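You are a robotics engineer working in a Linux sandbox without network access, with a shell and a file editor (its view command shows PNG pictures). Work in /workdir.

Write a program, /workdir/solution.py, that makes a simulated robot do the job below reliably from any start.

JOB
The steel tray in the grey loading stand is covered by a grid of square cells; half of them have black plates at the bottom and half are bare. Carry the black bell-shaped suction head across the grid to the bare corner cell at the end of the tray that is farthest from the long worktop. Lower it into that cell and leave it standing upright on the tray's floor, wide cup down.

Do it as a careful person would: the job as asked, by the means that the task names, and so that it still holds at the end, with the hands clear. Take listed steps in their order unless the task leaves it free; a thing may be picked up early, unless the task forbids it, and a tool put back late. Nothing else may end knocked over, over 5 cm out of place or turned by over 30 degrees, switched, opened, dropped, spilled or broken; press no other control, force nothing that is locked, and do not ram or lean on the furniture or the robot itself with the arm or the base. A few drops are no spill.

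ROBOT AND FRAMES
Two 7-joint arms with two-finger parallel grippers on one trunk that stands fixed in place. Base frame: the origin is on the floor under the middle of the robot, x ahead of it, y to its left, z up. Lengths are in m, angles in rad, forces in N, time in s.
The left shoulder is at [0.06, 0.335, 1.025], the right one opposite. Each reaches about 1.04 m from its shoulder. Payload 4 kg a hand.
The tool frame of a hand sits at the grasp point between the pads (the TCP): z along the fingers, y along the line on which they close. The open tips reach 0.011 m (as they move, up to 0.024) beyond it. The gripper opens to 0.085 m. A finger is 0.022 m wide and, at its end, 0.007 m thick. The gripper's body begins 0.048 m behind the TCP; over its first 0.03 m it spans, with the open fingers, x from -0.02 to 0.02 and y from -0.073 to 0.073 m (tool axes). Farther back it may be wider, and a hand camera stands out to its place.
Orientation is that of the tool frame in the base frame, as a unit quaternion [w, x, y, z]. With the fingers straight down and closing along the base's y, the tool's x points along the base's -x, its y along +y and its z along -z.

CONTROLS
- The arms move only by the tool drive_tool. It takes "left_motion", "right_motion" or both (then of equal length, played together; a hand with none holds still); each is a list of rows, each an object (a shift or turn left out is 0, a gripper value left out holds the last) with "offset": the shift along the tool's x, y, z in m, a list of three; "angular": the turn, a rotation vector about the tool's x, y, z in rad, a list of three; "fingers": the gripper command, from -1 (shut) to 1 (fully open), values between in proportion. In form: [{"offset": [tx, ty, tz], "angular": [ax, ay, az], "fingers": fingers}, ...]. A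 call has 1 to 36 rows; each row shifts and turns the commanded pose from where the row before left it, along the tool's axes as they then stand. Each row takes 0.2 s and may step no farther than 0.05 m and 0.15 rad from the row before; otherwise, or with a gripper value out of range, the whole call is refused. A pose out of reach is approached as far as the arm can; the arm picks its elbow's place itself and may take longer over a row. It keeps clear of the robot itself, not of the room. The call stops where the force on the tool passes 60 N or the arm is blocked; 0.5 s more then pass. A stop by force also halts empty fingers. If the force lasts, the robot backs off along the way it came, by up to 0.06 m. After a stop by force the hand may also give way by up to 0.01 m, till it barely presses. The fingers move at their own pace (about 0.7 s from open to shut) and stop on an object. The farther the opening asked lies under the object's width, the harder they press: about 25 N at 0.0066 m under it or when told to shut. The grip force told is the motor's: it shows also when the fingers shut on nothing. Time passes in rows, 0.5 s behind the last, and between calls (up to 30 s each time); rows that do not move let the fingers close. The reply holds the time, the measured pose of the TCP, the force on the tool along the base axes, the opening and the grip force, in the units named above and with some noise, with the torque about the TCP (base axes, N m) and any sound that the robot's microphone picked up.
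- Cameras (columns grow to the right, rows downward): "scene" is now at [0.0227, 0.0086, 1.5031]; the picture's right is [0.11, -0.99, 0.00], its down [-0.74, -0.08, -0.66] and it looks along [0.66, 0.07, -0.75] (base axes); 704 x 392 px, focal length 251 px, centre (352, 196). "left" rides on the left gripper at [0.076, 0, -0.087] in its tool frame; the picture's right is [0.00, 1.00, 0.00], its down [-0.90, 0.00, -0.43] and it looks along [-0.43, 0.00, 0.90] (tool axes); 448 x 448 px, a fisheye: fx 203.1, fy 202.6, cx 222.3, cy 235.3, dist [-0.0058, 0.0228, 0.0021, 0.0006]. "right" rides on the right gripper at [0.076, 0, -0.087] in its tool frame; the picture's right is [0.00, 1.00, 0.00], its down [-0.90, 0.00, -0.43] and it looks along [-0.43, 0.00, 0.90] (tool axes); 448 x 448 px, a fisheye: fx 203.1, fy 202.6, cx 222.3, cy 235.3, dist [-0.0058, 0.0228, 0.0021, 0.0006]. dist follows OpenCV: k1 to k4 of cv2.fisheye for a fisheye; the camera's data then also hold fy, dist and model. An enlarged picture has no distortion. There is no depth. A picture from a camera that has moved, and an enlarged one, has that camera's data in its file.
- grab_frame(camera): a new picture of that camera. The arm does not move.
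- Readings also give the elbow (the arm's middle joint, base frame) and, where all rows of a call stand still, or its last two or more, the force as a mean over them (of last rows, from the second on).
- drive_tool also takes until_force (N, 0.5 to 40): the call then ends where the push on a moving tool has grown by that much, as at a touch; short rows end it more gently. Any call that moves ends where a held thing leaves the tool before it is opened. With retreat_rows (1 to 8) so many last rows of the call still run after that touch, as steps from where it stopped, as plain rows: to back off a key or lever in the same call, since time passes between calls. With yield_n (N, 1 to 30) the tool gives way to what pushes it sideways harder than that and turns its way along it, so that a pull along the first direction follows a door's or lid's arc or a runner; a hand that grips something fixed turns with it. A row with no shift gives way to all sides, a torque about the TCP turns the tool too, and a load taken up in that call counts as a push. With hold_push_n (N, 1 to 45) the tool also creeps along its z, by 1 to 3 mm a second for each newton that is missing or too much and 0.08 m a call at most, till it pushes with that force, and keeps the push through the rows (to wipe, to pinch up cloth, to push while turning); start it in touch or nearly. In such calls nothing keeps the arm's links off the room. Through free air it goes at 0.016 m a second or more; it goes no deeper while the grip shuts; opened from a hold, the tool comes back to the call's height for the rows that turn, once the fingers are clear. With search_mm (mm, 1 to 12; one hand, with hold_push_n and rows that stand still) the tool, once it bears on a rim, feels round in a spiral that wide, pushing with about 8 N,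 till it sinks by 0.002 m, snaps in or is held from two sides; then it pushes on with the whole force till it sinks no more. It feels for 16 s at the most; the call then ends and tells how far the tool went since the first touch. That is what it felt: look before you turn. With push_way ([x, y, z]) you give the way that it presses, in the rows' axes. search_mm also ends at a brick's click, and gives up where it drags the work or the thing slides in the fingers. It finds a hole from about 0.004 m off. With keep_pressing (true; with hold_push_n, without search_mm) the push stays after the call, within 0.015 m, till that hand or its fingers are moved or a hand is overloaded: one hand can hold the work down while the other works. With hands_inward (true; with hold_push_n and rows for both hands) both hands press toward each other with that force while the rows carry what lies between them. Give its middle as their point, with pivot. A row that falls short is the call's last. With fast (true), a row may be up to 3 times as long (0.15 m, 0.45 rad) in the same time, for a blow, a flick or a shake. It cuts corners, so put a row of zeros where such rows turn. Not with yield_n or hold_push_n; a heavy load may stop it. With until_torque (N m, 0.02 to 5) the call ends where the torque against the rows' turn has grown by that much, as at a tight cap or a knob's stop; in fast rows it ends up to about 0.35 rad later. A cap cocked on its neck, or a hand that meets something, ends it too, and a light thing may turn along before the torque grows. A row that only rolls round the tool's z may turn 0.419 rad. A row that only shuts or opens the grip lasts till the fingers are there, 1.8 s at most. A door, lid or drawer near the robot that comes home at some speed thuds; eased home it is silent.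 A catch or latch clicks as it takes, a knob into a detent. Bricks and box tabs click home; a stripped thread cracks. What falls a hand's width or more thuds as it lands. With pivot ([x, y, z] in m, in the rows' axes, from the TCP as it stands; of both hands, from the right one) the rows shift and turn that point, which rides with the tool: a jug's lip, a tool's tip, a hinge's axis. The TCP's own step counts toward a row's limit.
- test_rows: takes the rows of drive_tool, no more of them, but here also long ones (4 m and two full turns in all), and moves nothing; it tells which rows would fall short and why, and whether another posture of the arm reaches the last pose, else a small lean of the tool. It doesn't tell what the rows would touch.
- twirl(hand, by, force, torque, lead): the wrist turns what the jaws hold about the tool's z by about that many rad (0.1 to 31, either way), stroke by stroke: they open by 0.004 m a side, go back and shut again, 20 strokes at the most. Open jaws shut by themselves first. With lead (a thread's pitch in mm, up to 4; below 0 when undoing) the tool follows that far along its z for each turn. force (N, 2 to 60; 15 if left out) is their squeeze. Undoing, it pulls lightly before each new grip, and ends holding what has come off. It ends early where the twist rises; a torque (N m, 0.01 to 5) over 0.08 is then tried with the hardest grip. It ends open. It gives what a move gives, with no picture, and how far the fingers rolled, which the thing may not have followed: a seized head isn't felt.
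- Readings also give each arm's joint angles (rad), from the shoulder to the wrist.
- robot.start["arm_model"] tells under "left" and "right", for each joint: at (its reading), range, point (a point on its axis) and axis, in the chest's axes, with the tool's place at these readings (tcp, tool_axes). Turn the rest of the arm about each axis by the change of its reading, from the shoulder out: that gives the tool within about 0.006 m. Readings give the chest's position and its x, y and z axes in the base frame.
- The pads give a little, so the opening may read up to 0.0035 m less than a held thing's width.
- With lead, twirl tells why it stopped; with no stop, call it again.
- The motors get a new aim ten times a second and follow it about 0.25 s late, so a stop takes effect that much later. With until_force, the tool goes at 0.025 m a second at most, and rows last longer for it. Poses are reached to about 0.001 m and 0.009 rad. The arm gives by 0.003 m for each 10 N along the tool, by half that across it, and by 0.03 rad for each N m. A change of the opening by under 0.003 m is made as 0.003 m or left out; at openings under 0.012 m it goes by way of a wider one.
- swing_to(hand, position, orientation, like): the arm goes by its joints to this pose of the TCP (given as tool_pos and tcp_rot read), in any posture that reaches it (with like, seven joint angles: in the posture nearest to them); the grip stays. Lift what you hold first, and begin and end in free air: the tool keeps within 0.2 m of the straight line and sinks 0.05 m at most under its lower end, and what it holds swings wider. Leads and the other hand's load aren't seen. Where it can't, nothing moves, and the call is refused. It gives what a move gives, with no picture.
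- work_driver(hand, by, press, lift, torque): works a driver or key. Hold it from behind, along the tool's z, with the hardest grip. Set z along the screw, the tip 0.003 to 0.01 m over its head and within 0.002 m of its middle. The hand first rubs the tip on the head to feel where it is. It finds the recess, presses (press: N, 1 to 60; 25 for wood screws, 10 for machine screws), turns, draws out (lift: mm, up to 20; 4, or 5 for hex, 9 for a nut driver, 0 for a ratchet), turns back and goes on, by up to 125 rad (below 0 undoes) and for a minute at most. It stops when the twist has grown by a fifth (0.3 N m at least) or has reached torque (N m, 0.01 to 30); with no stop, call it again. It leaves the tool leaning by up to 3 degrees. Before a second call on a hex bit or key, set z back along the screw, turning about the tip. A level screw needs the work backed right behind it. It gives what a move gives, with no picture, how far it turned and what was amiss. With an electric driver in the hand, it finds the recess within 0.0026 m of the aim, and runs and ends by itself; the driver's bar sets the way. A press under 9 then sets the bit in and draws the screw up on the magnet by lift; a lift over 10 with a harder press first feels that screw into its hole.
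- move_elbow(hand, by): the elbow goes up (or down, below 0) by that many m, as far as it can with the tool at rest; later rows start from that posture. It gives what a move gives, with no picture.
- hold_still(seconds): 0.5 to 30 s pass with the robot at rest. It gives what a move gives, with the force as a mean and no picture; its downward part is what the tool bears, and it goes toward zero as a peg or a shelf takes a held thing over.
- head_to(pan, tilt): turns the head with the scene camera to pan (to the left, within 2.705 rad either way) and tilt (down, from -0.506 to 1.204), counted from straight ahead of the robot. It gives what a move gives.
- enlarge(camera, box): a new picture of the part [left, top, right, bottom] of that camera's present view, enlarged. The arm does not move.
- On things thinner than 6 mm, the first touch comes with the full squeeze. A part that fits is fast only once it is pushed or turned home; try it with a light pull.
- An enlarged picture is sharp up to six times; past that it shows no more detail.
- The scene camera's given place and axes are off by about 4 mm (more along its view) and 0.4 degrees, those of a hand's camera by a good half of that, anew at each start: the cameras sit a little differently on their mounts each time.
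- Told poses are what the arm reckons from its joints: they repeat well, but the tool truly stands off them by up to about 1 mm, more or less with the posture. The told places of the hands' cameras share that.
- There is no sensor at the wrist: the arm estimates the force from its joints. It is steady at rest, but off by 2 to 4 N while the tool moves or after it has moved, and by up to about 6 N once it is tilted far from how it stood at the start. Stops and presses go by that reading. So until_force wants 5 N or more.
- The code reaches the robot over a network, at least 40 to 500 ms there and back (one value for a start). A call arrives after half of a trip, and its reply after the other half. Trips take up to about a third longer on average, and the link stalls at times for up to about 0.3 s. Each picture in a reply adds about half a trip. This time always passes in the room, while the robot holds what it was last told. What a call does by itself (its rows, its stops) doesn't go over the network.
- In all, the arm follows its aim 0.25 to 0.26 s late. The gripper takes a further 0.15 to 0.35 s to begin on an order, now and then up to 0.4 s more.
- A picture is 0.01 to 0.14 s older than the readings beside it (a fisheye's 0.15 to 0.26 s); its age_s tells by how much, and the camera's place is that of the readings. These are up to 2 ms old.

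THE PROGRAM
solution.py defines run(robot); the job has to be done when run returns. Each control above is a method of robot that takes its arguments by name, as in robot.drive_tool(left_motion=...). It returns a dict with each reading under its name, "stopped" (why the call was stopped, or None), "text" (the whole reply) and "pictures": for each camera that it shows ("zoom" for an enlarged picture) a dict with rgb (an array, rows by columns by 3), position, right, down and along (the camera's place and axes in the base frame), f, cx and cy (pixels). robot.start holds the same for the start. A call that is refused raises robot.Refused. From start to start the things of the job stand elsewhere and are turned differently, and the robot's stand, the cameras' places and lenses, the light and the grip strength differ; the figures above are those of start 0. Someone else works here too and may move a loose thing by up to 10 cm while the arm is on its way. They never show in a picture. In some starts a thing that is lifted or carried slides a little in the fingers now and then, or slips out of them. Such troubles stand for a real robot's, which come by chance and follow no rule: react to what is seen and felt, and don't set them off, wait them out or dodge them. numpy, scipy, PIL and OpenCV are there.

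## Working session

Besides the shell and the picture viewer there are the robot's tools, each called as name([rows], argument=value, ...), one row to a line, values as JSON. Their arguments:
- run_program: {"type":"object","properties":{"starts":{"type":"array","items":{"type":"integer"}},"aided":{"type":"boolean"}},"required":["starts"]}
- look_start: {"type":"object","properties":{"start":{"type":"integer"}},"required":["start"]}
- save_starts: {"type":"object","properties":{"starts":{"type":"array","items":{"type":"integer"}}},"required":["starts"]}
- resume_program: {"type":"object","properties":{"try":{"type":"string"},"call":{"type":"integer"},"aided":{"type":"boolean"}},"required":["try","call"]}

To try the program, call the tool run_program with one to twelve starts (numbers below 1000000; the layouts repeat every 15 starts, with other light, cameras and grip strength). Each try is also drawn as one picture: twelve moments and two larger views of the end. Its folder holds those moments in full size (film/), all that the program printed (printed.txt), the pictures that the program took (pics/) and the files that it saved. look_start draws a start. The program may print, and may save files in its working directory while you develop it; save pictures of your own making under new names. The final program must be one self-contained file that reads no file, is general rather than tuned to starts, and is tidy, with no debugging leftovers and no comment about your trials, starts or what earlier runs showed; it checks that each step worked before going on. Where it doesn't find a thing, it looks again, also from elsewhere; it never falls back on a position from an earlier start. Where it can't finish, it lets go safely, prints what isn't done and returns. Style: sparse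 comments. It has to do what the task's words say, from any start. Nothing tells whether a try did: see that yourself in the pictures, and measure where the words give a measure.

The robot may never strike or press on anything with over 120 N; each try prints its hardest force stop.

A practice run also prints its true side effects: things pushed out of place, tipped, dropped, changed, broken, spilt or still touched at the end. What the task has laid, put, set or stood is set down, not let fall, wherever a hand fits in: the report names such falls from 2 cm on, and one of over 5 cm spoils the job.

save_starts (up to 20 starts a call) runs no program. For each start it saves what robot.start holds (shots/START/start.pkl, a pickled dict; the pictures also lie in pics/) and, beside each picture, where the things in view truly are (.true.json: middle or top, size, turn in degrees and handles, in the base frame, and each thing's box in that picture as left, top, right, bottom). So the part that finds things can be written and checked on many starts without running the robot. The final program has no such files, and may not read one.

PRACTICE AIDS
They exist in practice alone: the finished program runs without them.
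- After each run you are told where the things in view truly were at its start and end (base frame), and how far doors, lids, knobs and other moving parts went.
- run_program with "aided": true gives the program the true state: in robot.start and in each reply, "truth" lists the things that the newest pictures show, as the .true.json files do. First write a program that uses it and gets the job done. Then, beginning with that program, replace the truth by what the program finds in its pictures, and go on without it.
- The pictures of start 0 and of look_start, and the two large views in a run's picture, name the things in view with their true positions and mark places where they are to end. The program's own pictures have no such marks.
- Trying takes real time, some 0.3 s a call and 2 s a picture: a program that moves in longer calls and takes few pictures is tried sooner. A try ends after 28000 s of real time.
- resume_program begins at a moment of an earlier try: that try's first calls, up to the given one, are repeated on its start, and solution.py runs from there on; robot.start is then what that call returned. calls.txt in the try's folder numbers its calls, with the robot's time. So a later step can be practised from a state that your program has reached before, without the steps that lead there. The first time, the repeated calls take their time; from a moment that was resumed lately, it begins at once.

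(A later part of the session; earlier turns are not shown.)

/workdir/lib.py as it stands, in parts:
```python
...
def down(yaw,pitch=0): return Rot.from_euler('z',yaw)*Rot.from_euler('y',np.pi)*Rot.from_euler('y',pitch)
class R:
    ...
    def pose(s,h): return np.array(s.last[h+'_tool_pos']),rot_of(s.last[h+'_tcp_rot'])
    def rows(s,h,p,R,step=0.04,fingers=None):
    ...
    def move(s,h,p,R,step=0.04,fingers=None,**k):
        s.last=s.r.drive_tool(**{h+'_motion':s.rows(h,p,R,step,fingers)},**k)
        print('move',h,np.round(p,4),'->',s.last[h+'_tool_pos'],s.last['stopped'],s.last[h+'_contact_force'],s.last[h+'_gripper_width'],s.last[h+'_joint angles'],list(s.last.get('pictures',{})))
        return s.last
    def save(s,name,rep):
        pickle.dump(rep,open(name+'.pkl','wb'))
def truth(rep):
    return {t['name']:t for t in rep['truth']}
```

```bash
cd /workdir/runs/003_start0; ls . pics; cat calls.txt; python3 -c "
from PIL import Image
import glob
fs=sorted(glob.glob('pics/*.png'))
for f in fs: print(f,Image.open(f).size)
M=Image.new('RGB',(1500,1400))
x=y=0
for f in fs[:9]:
    im=Image.open(f)
    if x+im.width>1500: x=0;y+=460
    M.paste(im,(x,y)); x+=im.width
M.save('/workdir/pics/a.png')
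"; cat pics/*zoom.json | head -c 1500
```

```text
.:
calls.txt
film
film.png
g1.pkl
g1z.pkl
g2.pkl
g2z.pkl
h1.pkl
h1z.pkl
h2.pkl
h2z.pkl
pics
printed.txt
sc.pkl
scg.pkl
sch.pkl
solution.py

pics:
000_left.json
000_left.png
000_right.json
000_right.png
000_scene.json
000_scene.png
005_scene.json
005_scene.png
006_zoom.json
006_zoom.png
007_zoom.json
007_zoom.png
009_left.json
009_left.png
010_zoom.json
010_zoom.png
013_left.json
013_left.png
014_zoom.json
014_zoom.png
016_left.json
016_left.png
017_zoom.json
017_zoom.png
020_left.json
020_left.png
021_zoom.json
021_zoom.png
1 5.0 s drive_tool
2 9.8 s drive_tool
3 11.2 s head_to
4 11.5 s grab_frame
5 12.0 s enlarge
6 12.5 s enlarge
7 15.8 s drive_tool
8 16.2 s grab_frame
9 16.6 s enlarge
10 18.3 s drive_tool
11 18.6 s grab_frame
12 19.1 s enlarge
13 20.9 s drive_tool
14 21.2 s grab_frame
15 21.7 s enlarge
16 23.0 s drive_tool
17 23.3 s grab_frame
18 23.8 s enlarge
pics/000_left.png (448, 448)
pics/000_right.png (448, 448)
pics/000_scene.png (704, 392)
pics/005_scene.png (704, 392)
pics/006_zoom.png (704, 392)
pics/007_zoom.png (704, 392)
pics/009_left.png (448, 448)
pics/010_zoom.png (448, 448)
pics/013_left.png (448, 448)
pics/014_zoom.png (448, 448)
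pics/016_left.png (448, 448)
pics/017_zoom.png (448, 448)
pics/020_left.png (448, 448)
pics/021_zoom.png (448, 448)
{"position": [0.0255, 0.0001, 1.5067], "right": [0.0007, -1.0, 0.0], "down": [-0.7179, -0.0005, -0.6961], "along": [0.6961, 0.0005, -0.7179], "f": 1638.1, "cx": 874.7, "cy": 267.9, "age_s": 0.044}{"position": [0.0255, 0.0001, 1.5067], "right": [0.0007, -1.0, 0.0], "down": [-0.7179, -0.0005, -0.6961], "along": [0.6961, 0.0005, -0.7179], "f": 702.0, "cx": 371.6, "cy": 243.6, "age_s": 0.053}{"position": [0.5002, 0.2839, 1.0653], "right": [0.0019, 1.0, 0.0013], "down": [0.9029, -0.0023, 0.4298], "along": [0.4298, 0.0004, -0.9029], "f": 488.2, "cx": 215.0, "cy": 40.9, "age_s": 0.23}{"position": [0.6001, 0.2851, 1.0872], "right": [0.0024, 1.0, -0.0003], "down": [0.901, -0.002, 0.4339], "along": [0.4339, -0.0013, -0.901], "f": 542.0, "cx": 215.0, "cy": 257.4, "age_s": 0.228}{"position": [0.6423, 0.1934, 1.1022], "right": [0.0012, 1.0, -0.0035], "down": [0.8986, 0.0004, 0.4388], "along": [0.4388, -0.0037, -0.8986], "f": 104.4, "cx": 223.8, "cy": 223.8, "age_s": 0.199}{"position": [0.6421, 0.1711, 1.0969], "right": [-0.0414, 0.9992, -0.0022], "down": [0.8946, 0.0381, 0.4452], "along": [0.4449, 0.0165, -0.8955], "f": 368.2, "cx": 219.3, "cy": 263.9, "age_s": 0.205}
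```

View /workdir/pics/a.png

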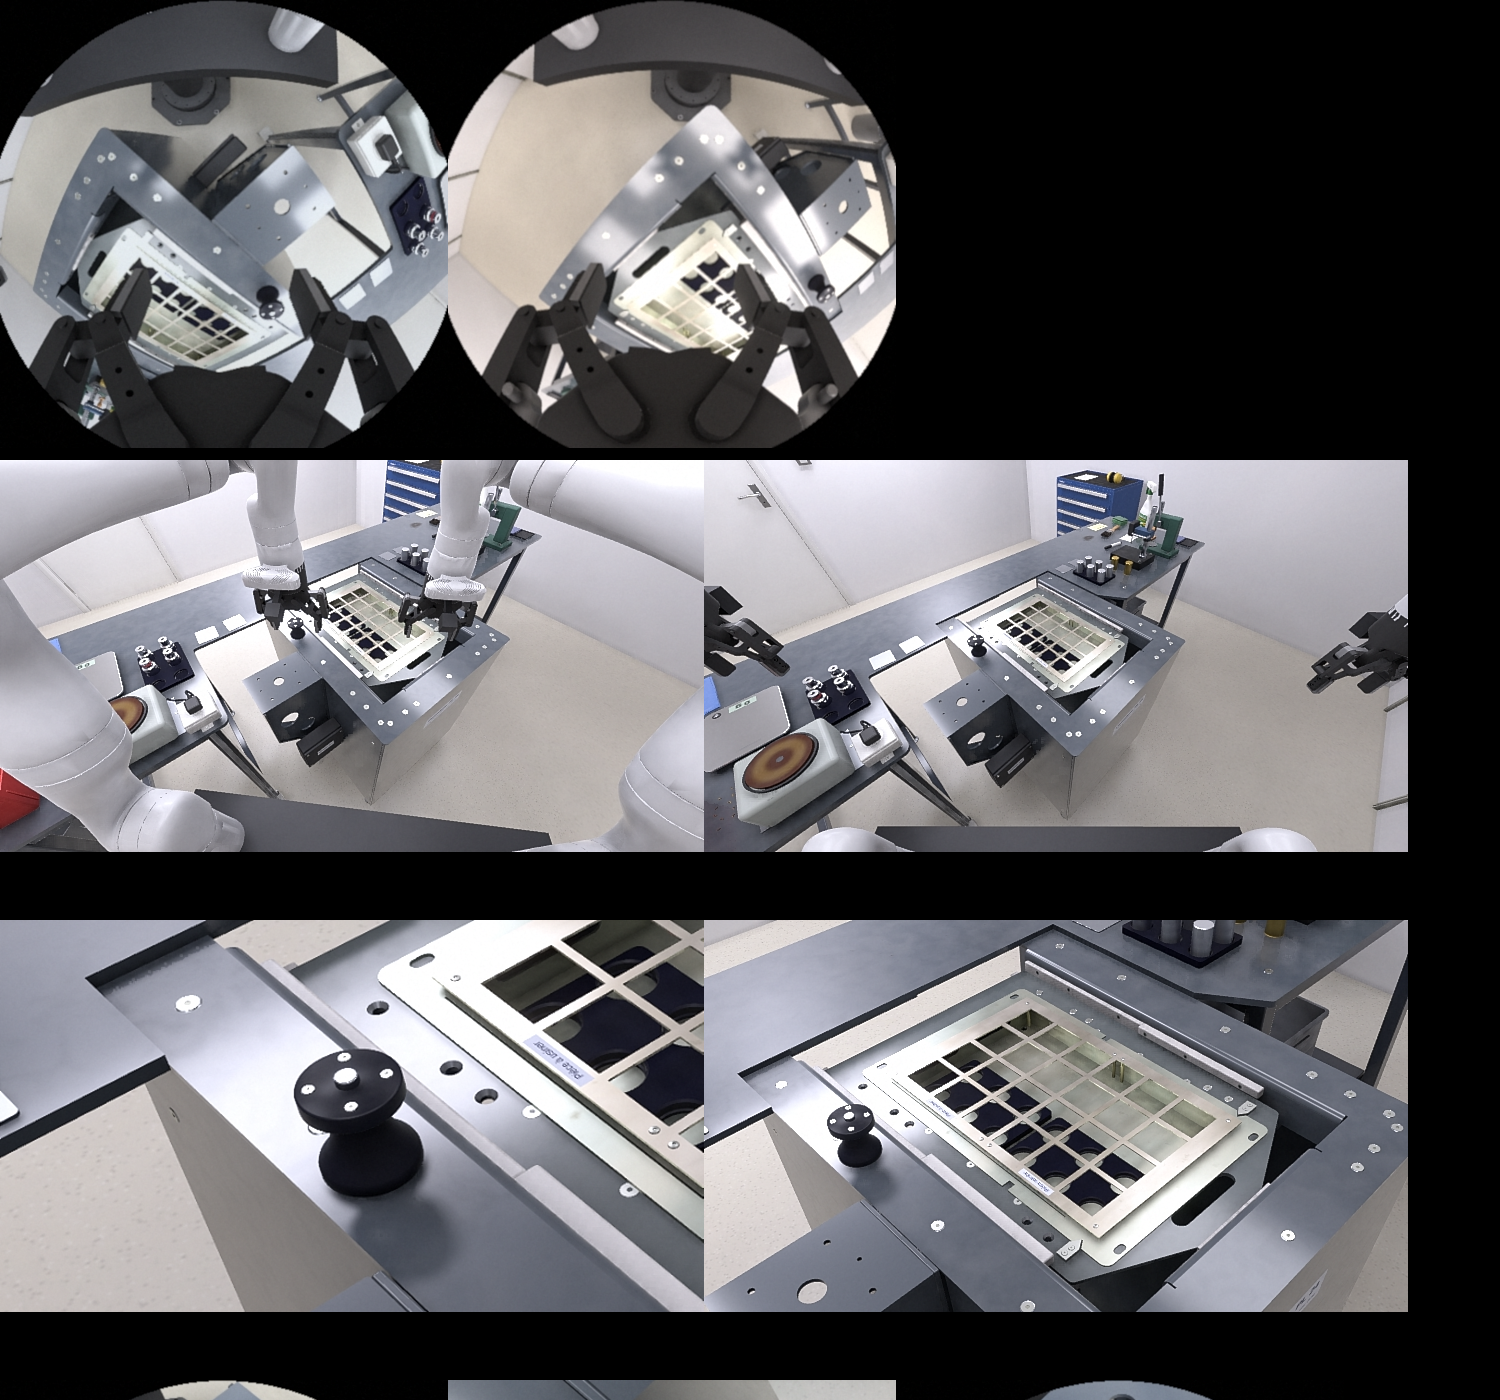

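```bash
cd /workdir/runs/003_start0; cat > /workdir/mont.py <<'E'
import sys
from PIL import Image
fs=sys.argv[2:]; W=int(sys.argv[1])
ims=[Image.open(f) for f in fs]
x=y=0;h=0;pos=[]
for im in ims:
    if x+im.width>W: x=0;y+=h;h=0
    pos.append((x,y)); x+=im.width; h=max(h,im.height)
M=Image.new('RGB',(W,y+h))
for im,p in zip(ims,pos): M.paste(im,p)
M.save('/workdir/pics/a.png')
E
python3 /workdir/mont.py 1344 pics/009*.png pics/010*.png pics/013*.png pics/014*.png pics/016*.png pics/021*.png; python3 -c "
import pickle
for t in pickle.load(open('g2z.pkl','rb'))['truth']+pickle.load(open('scg.pkl','rb'))['truth']: print(t)"
```

```text
{'name': 'suction head', 'centre': [0.677, 0.285, 0.89], 'size': [0.057, 0.057, 0.06], 'yaw': 73.0, 'tilt': 0, 'foot_top_z': [0.86, 0.92]}
{'name': 'first outer open grid cell', 'top': [0.764, -0.153, 0.795], 'size': [0.057, 0.057], 'yaw': 135.0}
{'name': 'loading stand', 'centre': [0.782, 0.001, 0.43], 'size': [0.63, 0.763, 0.86], 'yaw': 135.0, 'tilt': 0, 'foot_top_z': [0.0, 0.86]}
{'name': 'vent button', 'centre': [0.677, 0.285, 0.922], 'handles': [[0.677, 0.285, 0.925]], 'moves': 'slides', 'axis': [0.0, 0.0, -1.0], 'now': -0.0, 'shut_open': [0.0, 0.003]}
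{'name': 'black nest plate', 'centre': [0.837, 0.148, 0.8], 'size': [0.127, 0.185, 0.01], 'yaw': 135.0, 'tilt': 0, 'foot_top_z': [0.795, 0.805]}
{'name': 'steel cell grid', 'centre': [0.813, 0.033, 0.817], 'size': [0.29, 0.448, 0.045], 'yaw': 135.0, 'tilt': 0, 'foot_top_z': [0.795, 0.84]}
{'name': 'sliding carrier plate', 'centre': [0.832, 0.045, 0.826], 'handles': [[0.602, -0.18, 0.826]], 'moves': 'slides', 'axis': [0.71, 0.71, 0.0], 'now': 0.0, 'shut_open': [0.0, 0.24]}
{'name': 'steel parts tray', 'centre': [0.814, 0.034, 0.812], 'size': [0.334, 0.521, 0.04], 'yaw': 135.0, 'tilt': 0, 'foot_top_z': [0.792, 0.832]}
{'name': 'black nest plate', 'centre': [0.697, 0.009, 0.8], 'size': [0.127, 0.185, 0.01], 'yaw': 135.0, 'tilt': 0, 'foot_top_z': [0.795, 0.805]}
{'name': 'square cover plate', 'centre': [0.704, 0.537, 0.871], 'size': [0.07, 0.07, 0.003], 'yaw': 136.0, 'tilt': 0, 'foot_top_z': [0.87, 0.873]}
{'name': 'suction head', 'centre': [0.677, 0.285, 0.89], 'size': [0.057, 0.057, 0.06], 'yaw': 73.0, 'tilt': 0, 'foot_top_z': [0.86, 0.92]}
{'name': 'first outer open grid cell', 'top': [0.764, -0.153, 0.795], 'size': [0.057, 0.057], 'yaw': 135.0}
{'name': 'loading stand', 'centre': [0.782, 0.001, 0.43], 'size': [0.63, 0.763, 0.86], 'yaw': 135.0, 'tilt': 0, 'foot_top_z': [0.0, 0.86]}
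{'name': 'abrasive disc', 'centre': [0.245, 0.599, 0.961], 'moves': 'turns', 'axis': [0.0, 0.0, 1.0], 'pivot': [0.245, 0.599, 0.955], 'now': 0.0, 'shut_open': [0.0, 360.0]}
{'name': 'disc deburrer plug', 'centre': [0.321, 0.467, 0.912], 'size': [0.036, 0.04, 0.043], 'yaw': 135.0, 'tilt': 0, 'foot_top_z': [0.89, 0.933]}
{'name': 'disc deburrer cord', 'centre': [0.357, 0.524, 0.896], 'corners': [[0.342, 0.488, 0.923], [0.365, 0.505, 0.897], [0.349, 0.578, 0.89], [0.349, 0.578, 0.89]], 'top_z': 0.93}
{'name': 'red-ringed short bush', 'centre': [0.444, 0.688, 0.902], 'size': [0.035, 0.035, 0.057], 'yaw': 135.0, 'tilt': 0, 'foot_top_z': [0.873, 0.93]}
{'name': 'machined bush', 'centre': [0.49, 0.642, 0.902], 'size': [0.035, 0.035, 0.058], 'yaw': 135.0, 'tilt': 0, 'foot_top_z': [0.873, 0.931]}
{'name': 'finished part carrier', 'centre': [0.467, 0.665, 0.876], 'size': [0.127, 0.185, 0.013], 'yaw': 135.0, 'tilt': 0, 'foot_top_z': [0.87, 0.883]}
{'name': 'machined bush', 'centre': [0.491, 0.735, 0.902], 'size': [0.035, 0.035, 0.058], 'yaw': 135.0, 'tilt': 0, 'foot_top_z': [0.873, 0.931]}
{'name': 'machined bush', 'centre': [0.537, 0.689, 0.902], 'size': [0.035, 0.035, 0.058], 'yaw': 135.0, 'tilt': 0, 'foot_top_z': [0.873, 0.931]}
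```

View /workdir/pics/a.png

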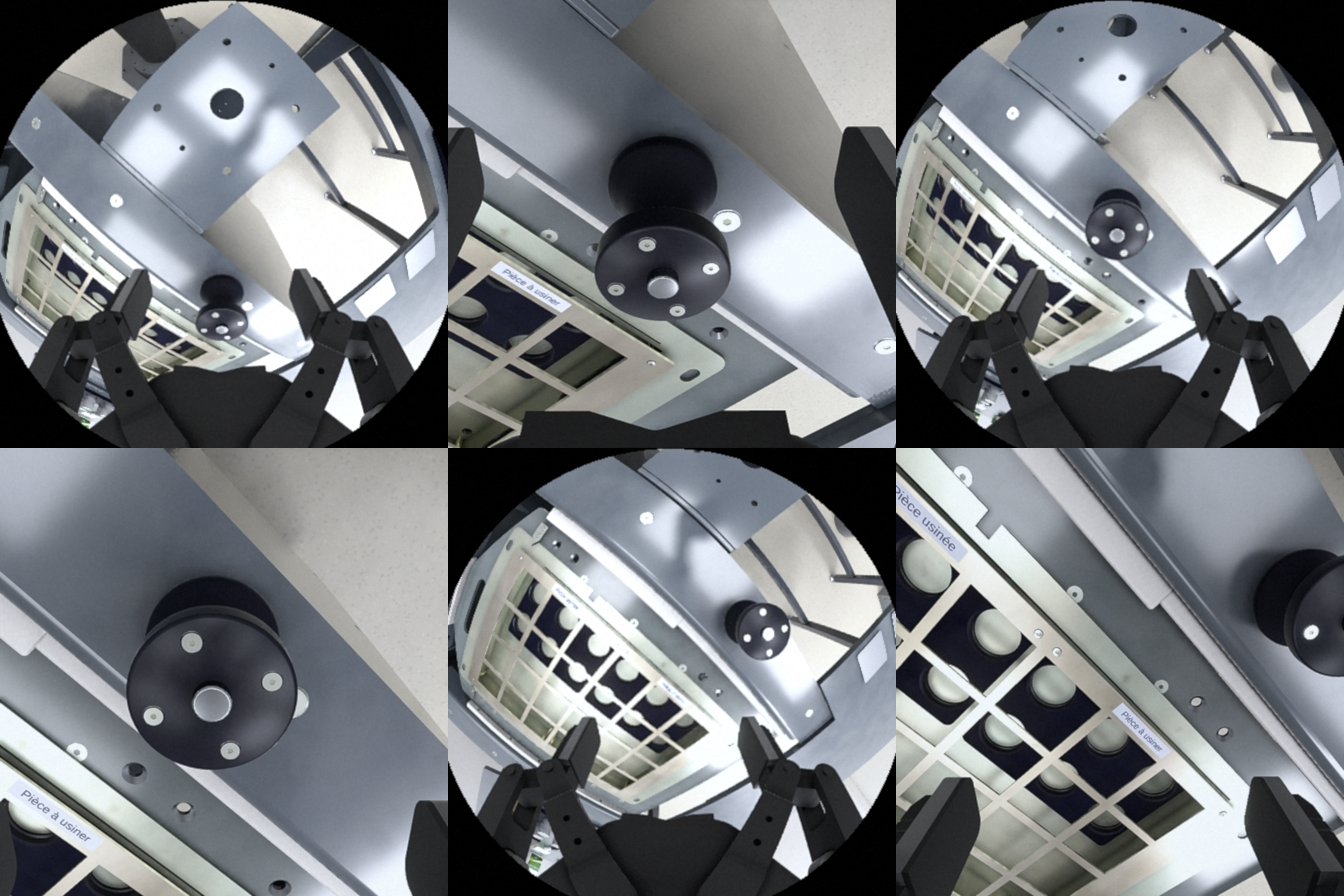

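```bash
cd /workdir; cat > geo.py <<'E'
import numpy as np, cv2, pickle
def project(p,X):
    d=np.asarray(X,float)-p['position']
    x,y,z=d@p['right'],d@p['down'],d@p['along']
    if p.get('model')=='fisheye':
        r=np.hypot(x,y)+1e-12; t=np.arctan2(r,z); k=p['dist']
        s=t*(1+k[0]*t**2+k[1]*t**4+k[2]*t**6+k[3]*t**8)/r
        return np.stack([p['cx']+p['f']*x*s,p['cy']+p['fy']*y*s],-1)
    return np.stack([p['cx']+p['f']*x/z,p['cy']+p['f']*y/z],-1)
def rect(p,O,ex,ey,w,h,res):
    u,v=np.meshgrid(np.arange(-w,w+res/2,res),np.arange(-h,h+res/2,res))
    X=np.array(O)+u[...,None]*np.array(ex)+v[...,None]*np.array(ey)
    q=(project(p,X)-0.5).astype(np.float32)
    return cv2.remap(p['rgb'],q[...,0],q[...,1],cv2.INTER_CUBIC)
def pic(f):
    return list(pickle.load(open(f,'rb'))['pictures'].values())[0]
def show(im,n='a'): cv2.imwrite(f'/workdir/pics/{n}.png',im[...,::-1] if im.ndim==3 else im)
E
cat > t.py <<'E'
from geo import *
s=2**-.5
a=rect(pic('runs/003_start0/scg.pkl'),[0.813,0.033,0.84],[s,s,0],[s,-s,0],0.35,0.25,0.0005)
for i in range(-3,4): cv2.line(a,(700+i*128,0),(700+i*128,150),(255,0,0))
for i in range(-2,3): cv2.line(a,(0,500+i*128),(200,500+i*128),(255,0,0))
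p=pic('runs/003_start0/sch.pkl'); im=p['rgb'].copy()
im=cv2.resize(im,None,fx=3,fy=3,interpolation=cv2.INTER_CUBIC)
im=(255*(im/255.)**0.5).astype(np.uint8)
t=np.linspace(0,6.283,60)
for r,z in((0.028,0.92),(0.028,0.91),(0.0285,0.86)):
    q=project(p,np.c_[0.677+r*np.cos(t),0.285+r*np.sin(t),z+0*t])*3
    for x,y in q: cv2.circle(im,(int(x),int(y)),1,(255,0,0))
p=pic('runs/003_start0/h1z.pkl'); im2=p['rgb'].copy()
im2=cv2.resize(im2,None,fx=3,fy=3,interpolation=cv2.INTER_CUBIC)
im2=(255*(im2/255.)**0.5).astype(np.uint8)
for r,z in((0.028,0.92),(0.028,0.91),(0.0285,0.86)):
    q=project(p,np.c_[0.677+r*np.cos(t),0.285+r*np.sin(t),z+0*t])*3
    for x,y in q: cv2.circle(im2,(int(x),int(y)),1,(255,0,0))
show(a); show(np.hstack([im[300:1000,750:1400],im2[330:1030,330:1000]]),'b')
E
python3 t.py
```

```text
(no output)
```

View /workdir/pics/a.png

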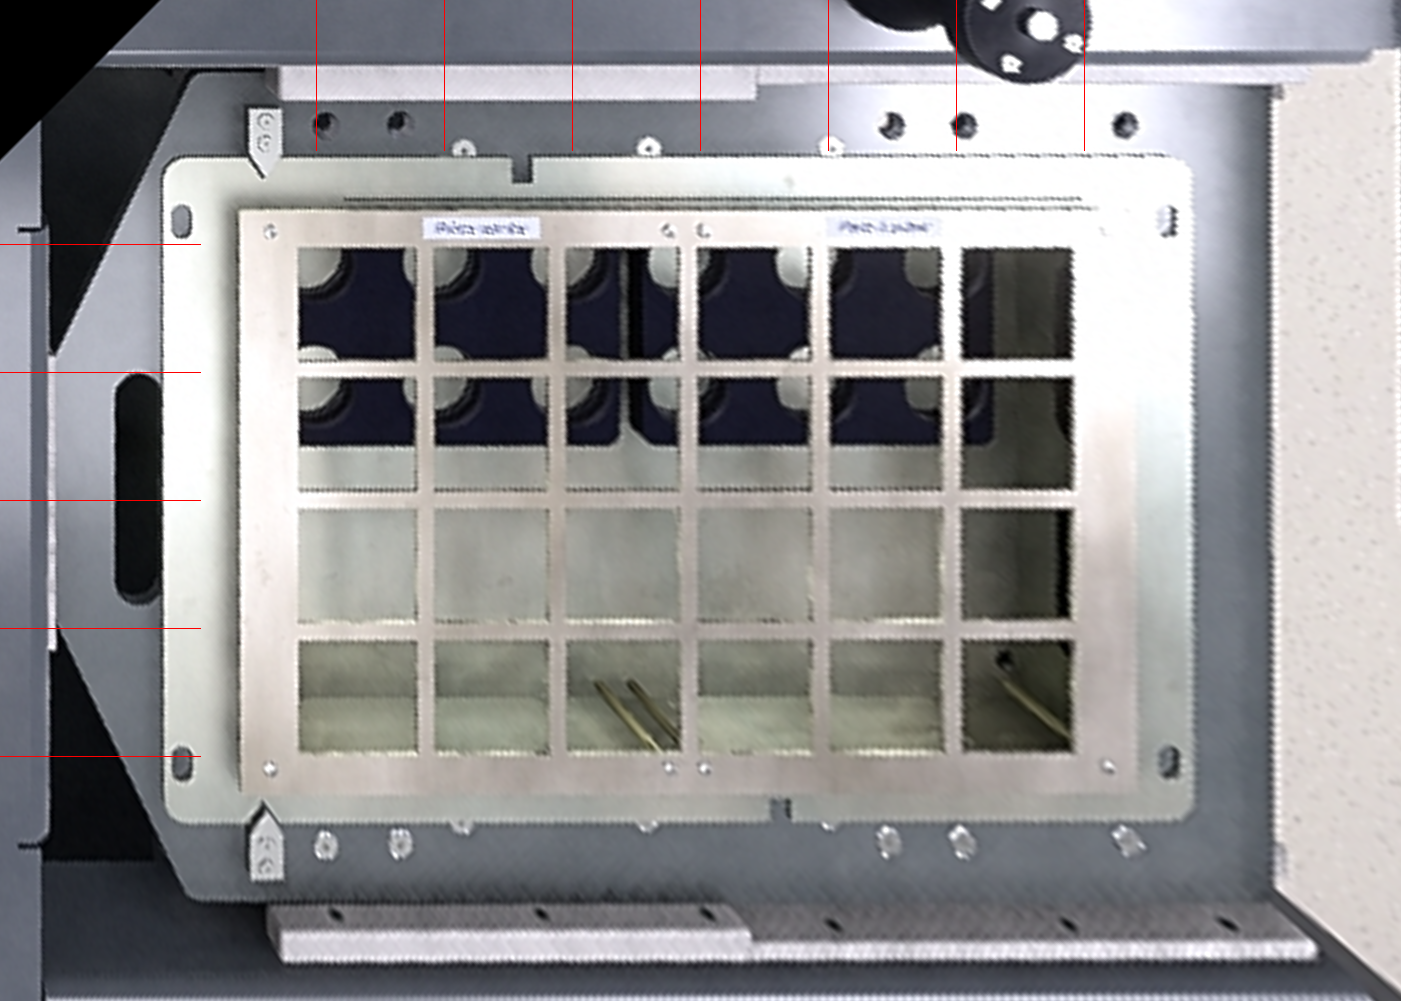

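View /workdir/pics/b.png

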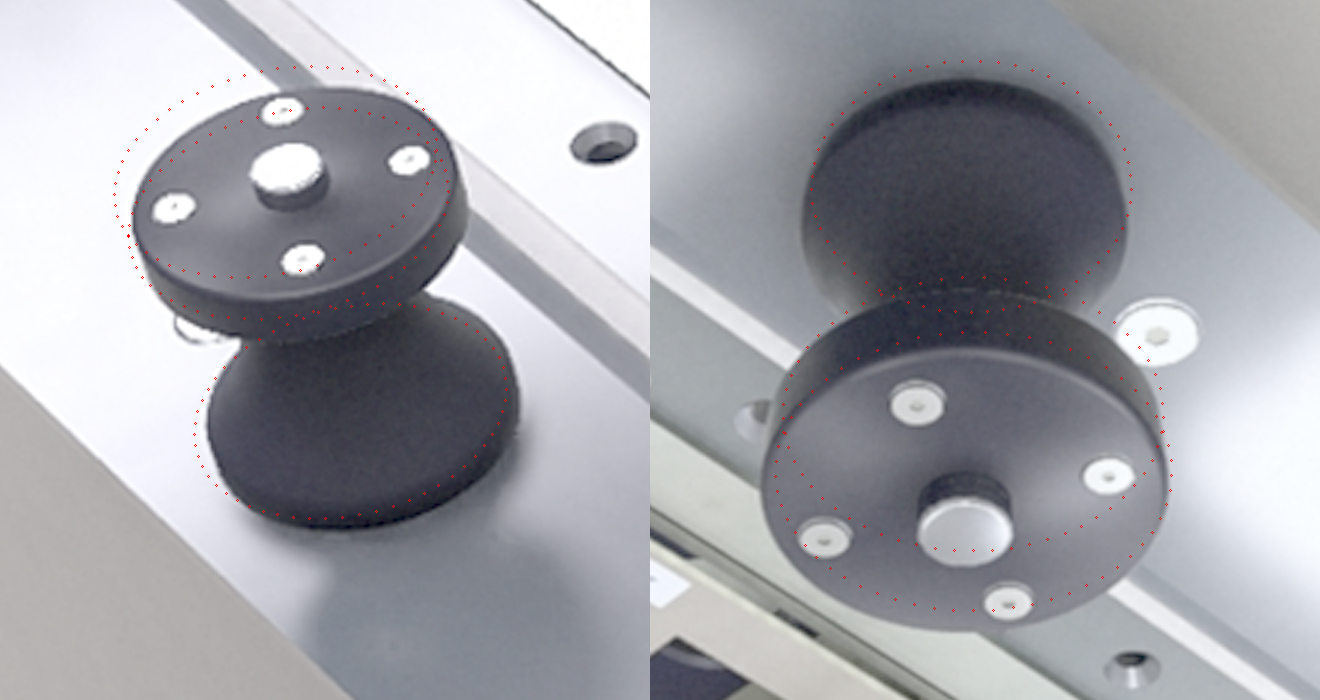

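```bash
cd /workdir; cat > kin.py <<'E'
import numpy as np, pickle
from scipy.spatial.transform import Rotation as Rot
from scipy.optimize import least_squares
def fk(m,q,chest=np.array([0,0,1.0249]),pts=False):
    R=np.eye(3); t=np.zeros(3); P=[]
    for a,p,d in zip(np.array(m['axis']),np.array(m['point']),np.array(q)-m['at']):
        P.append(R@p+t+chest)
        Q=Rot.from_rotvec(a*d).as_matrix()
        t=t+R@(p-Q@p); R=R@Q
    out=R@m['tcp']+t+chest, R@np.array(m['tool_axes']).T
    return out+(P,) if pts else out
def ik(m,p,R,q0,w=0.01):
    lo,hi=np.array(m['range']).T
    def f(q):
        a,B=fk(m,q)
        return np.r_[(a-p)*3,Rot.from_matrix(B@R.T).as_rotvec(),w*(q-q0)]
    s=least_squares(f,np.clip(q0,lo+.01,hi-.01),bounds=(lo,hi))
    return s.x,np.linalg.norm(s.fun[:6])
def lean(az,th):
    a=np.array([np.cos(az),np.sin(az),0]); up=np.array([0,0,1.])
    z=np.sin(th)*a-np.cos(th)*up; x=np.cos(th)*a+np.sin(th)*up
    return np.c_[x,np.cross(z,x),z]
E
cat > t.py <<'E'
from kin import *
np.set_printoptions(precision=3,suppress=True,linewidth=200)
d=pickle.load(open('shots/0/start.pkl','rb')); m=d['arm_model']['left']
print(fk(m,[-0.468, 0.833, -1.185, 1.304, 0.759, 1.484, 2.496]))
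q0=np.array([0,0.8,-0.3,1.0,0,0.8,0])
for p,az in (([0.764,-0.224,0.865],-38),([0.764,-0.224,0.96],-38),([0.764,-0.224,0.96],-45),([0.8,-0.26,0.96],-45),([0.693,-0.153,0.865],-45),([0.424,0.047,0.93],-45),([0.424,0.047,1.03],-45),([0.38,0.0,0.93],-45),([0.466,0.117,0.93],-45),([0.742,0.366,0.93],-45),([0.742,0.366,1.03],-45)):
  for th in (35,42):
    q,e=ik(m,np.array(p),lean(np.radians(az),np.radians(th)),q0)
    print(p,az,th,q,round(e,4),fk(m,q,pts=True)[2][3])
E
python3 t.py
```

```text
(array([0.576, 0.285, 0.978]), array([[-1.   ,  0.   , -0.004],
       [ 0.   ,  1.   ,  0.002],
       [ 0.004,  0.002, -1.   ]]))
[0.764, -0.224, 0.865] -38 35 [ 0.644  1.298 -0.15   0.345  0.168  0.891 -0.04 ] 0.0007 [0.387 0.091 1.139]
[0.764, -0.224, 0.865] -38 42 [ 0.629  1.181 -0.128  0.69   0.188  0.545 -0.093] 0.0001 [0.378 0.106 1.186]
[0.764, -0.224, 0.96] -38 35 [ 0.664  1.303 -0.119  0.035  0.121  1.182 -0.005] 0.0175 [0.383 0.084 1.137]
[0.764, -0.224, 0.96] -38 42 [ 0.628  1.109 -0.161  0.544  0.191  0.762 -0.07 ] 0.0003 [0.368 0.113 1.213]
[0.764, -0.224, 0.96] -45 35 [ 0.633  1.304 -0.164  0.035  0.072  1.184  0.153] 0.021 [0.39  0.094 1.137]
[0.764, -0.224, 0.96] -45 42 [ 0.572  1.125 -0.257  0.522  0.149  0.779  0.122] 0.0003 [0.382 0.13  1.208]
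[0.8, -0.26, 0.96] -45 35 [ 0.648  1.327  0.116  0.035 -0.203  1.09   0.15 ] 0.1327 [0.389 0.088 1.126]
[0.8, -0.26, 0.96] -45 42 [ 0.639  1.346 -0.099  0.035 -0.012  1.001  0.163] 0.0567 [0.392 0.09  1.119]
[0.693, -0.153, 0.865] -45 35 [ 0.497  0.977 -0.258  1.1    0.203  0.483  0.057] 0.0001 [0.368 0.169 1.262]
[0.693, -0.153, 0.865] -45 42 [ 0.481  0.945 -0.244  1.26   0.178  0.233  0.077] 0.0002 [0.364 0.178 1.273]
[0.424, 0.047, 0.93] -45 35 [ 0.215  0.264 -0.434  2.252  0.106  0.047  0.08 ] 0.0004 [0.166 0.313 1.432]
[0.424, 0.047, 0.93] -45 42 [ 0.16   0.283 -0.474  2.368  0.083 -0.2    0.129] 0.0004 [0.174 0.318 1.43 ]
[0.424, 0.047, 1.03] -45 35 [ 0.061  0.062 -0.542  2.058 -0.186  0.436  0.338] 0.0004 [0.083 0.335 1.445]
[0.424, 0.047, 1.03] -45 42 [ 0.013  0.026 -0.549  2.18  -0.564  0.259  0.725] 0.0012 [0.068 0.336 1.446]
[0.38, 0.0, 0.93] -45 35 [ 0.83   0.224  0.03   2.274  0.065  0.033 -0.081] 0.001 [0.127 0.265 1.435]
[0.38, 0.0, 0.93] -45 42 [ 0.646  0.245 -0.19   2.388 -0.283 -0.23   0.273] 0.0007 [0.144 0.274 1.433]
[0.466, 0.117, 0.93] -45 35 [-0.354  0.36  -0.816  2.221  0.162  0.103  0.276] 0.0004 [0.192 0.387 1.42 ]
[0.466, 0.117, 0.93] -45 42 [-0.428  0.393 -0.849  2.328  0.312 -0.123  0.181] 0.0004 [0.199 0.402 1.415]
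[0.742, 0.366, 0.93] -45 35 [-0.626  0.906 -0.73   1.225  0.064  0.796  0.973] 0.0002 [0.322 0.528 1.288]
[0.742, 0.366, 0.93] -45 42 [-0.75   0.966 -0.885  1.31   0.096  0.678  1.014] 0.0003 [0.306 0.57  1.268]
[0.742, 0.366, 1.03] -45 35 [-0.573  0.788 -0.659  1.054 -0.041  1.032  0.962] 0.0002 [0.305 0.496 1.324]
[0.742, 0.366, 1.03] -45 42 [-0.701  0.815 -0.807  1.165 -0.054  0.895  1.019] 0.0003 [0.287 0.531 1.317]
```

```bash
cd /workdir; cat lib.py kin.py > solution.py; cat >> solution.py <<'E'
def quat(Rm):
    x,y,z,w=Rot.from_matrix(Rm).as_quat(); return [w,x,y,z]
def run(robot):
    r=R(robot)
    T=truth(robot.start); M=robot.start['arm_model']
    H=np.array(T['suction head']['centre']); G=np.array(T['first outer open grid cell']['top'])
    k=0.05/2**.5
    G[:2]=np.array([0.7637,-0.1530])+k*np.round((G[:2]-[0.7637,-0.1530])/k)
    def log(s):
        t=truth(r.last).get('suction head'); p,Rr=r.pose('left')
        print('  >>',s,r.last['time_s'],t and (t['centre'],t['tilt'],np.round(np.array(t['centre'])-p,4)),r.last['left_contact_force'],r.last['left_gripper_width'],r.last['left_grasp_force'],r.last['stopped'],[l for l in r.last['text'].split('\n') if 'sound' in l])
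    def mv(p,Rm,**k):
        r.last=robot.drive_tool(left_motion=r.rows('left',p,Rot.from_matrix(Rm),k.pop('step',0.03),k.pop('fingers',None)),**k)
    r.move('right',[0.4,-0.45,1.12],down(0))
    th=np.radians(40); az=np.arctan2(H[1]-0.335,H[0]-0.06)+np.radians(0 if H[0]>0.6 else 35)
    Rp=lean(az,th); a=np.array([np.cos(az),np.sin(az),0])
    P=H+[0,0,0.03+0.0095]-0.0055*a
    q,e=ik(M['left'],P+[0,0,0.08],Rp,np.array([0,0.8,-0.3,1.0,0,0.8,0]))
    r.last=robot.swing_to(hand='left',position=(P+[0,0,0.08]).tolist(),orientation=quat(Rp),like=q.tolist()); 
    r.last=robot.grab_frame(camera='left'); log('above')
    H=np.array(truth(r.last)['suction head']['centre']); P=H+[0,0,0.03+0.0095]-0.0055*a
    mv(P+[0,0,0.04],Rp); log('near')
    mv(P,Rp); log('at')
    r.last=robot.drive_tool(left_motion=[dict(fingers=-1)]); log('shut')
    r.last=robot.grab_frame(camera='left'); r.save('held',r.last)
    mv(P+[0,0,0.004],Rp); log('lift')
    mv(P+[0,0,0.02],Rp); log('lift')
    az2=np.radians(-45); Rg=lean(az2,th); a2=np.array([np.cos(az2),np.sin(az2),0])
    Q=G+[0,0,0.06+0.0095]-0.0055*a2
    Q1=np.r_[Q[:2],P[2]+0.02]; P1=P+[0,0,0.02]
    for f in (0.25,0.5,0.75,1):
        mv(P1+(Q1-P1)*f,lean(az+(az2-az)*f,th)); log('carry')
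    mv(Q+[0,0,0.05],Rg); log('over')
    mv(Q+[0,0,0.05],Rg); log('over'); print(r.last['left_tool_pos'],Q)
    r.last=robot.grab_frame(camera='left'); r.save('over',r.last)
    mv(Q+[0,0,-0.001],Rg,step=0.003,until_force=6); log('in'); print(r.last['left_tool_pos'])
    r.last=robot.drive_tool(left_motion=[dict(fingers=0.6)]); log('open')
    mv(Q+[0,0,0.08],Rg); log('up')
    r.last=robot.grab_frame(camera='left'); r.save('end',r.last)
E
```

```text
(no output)
```

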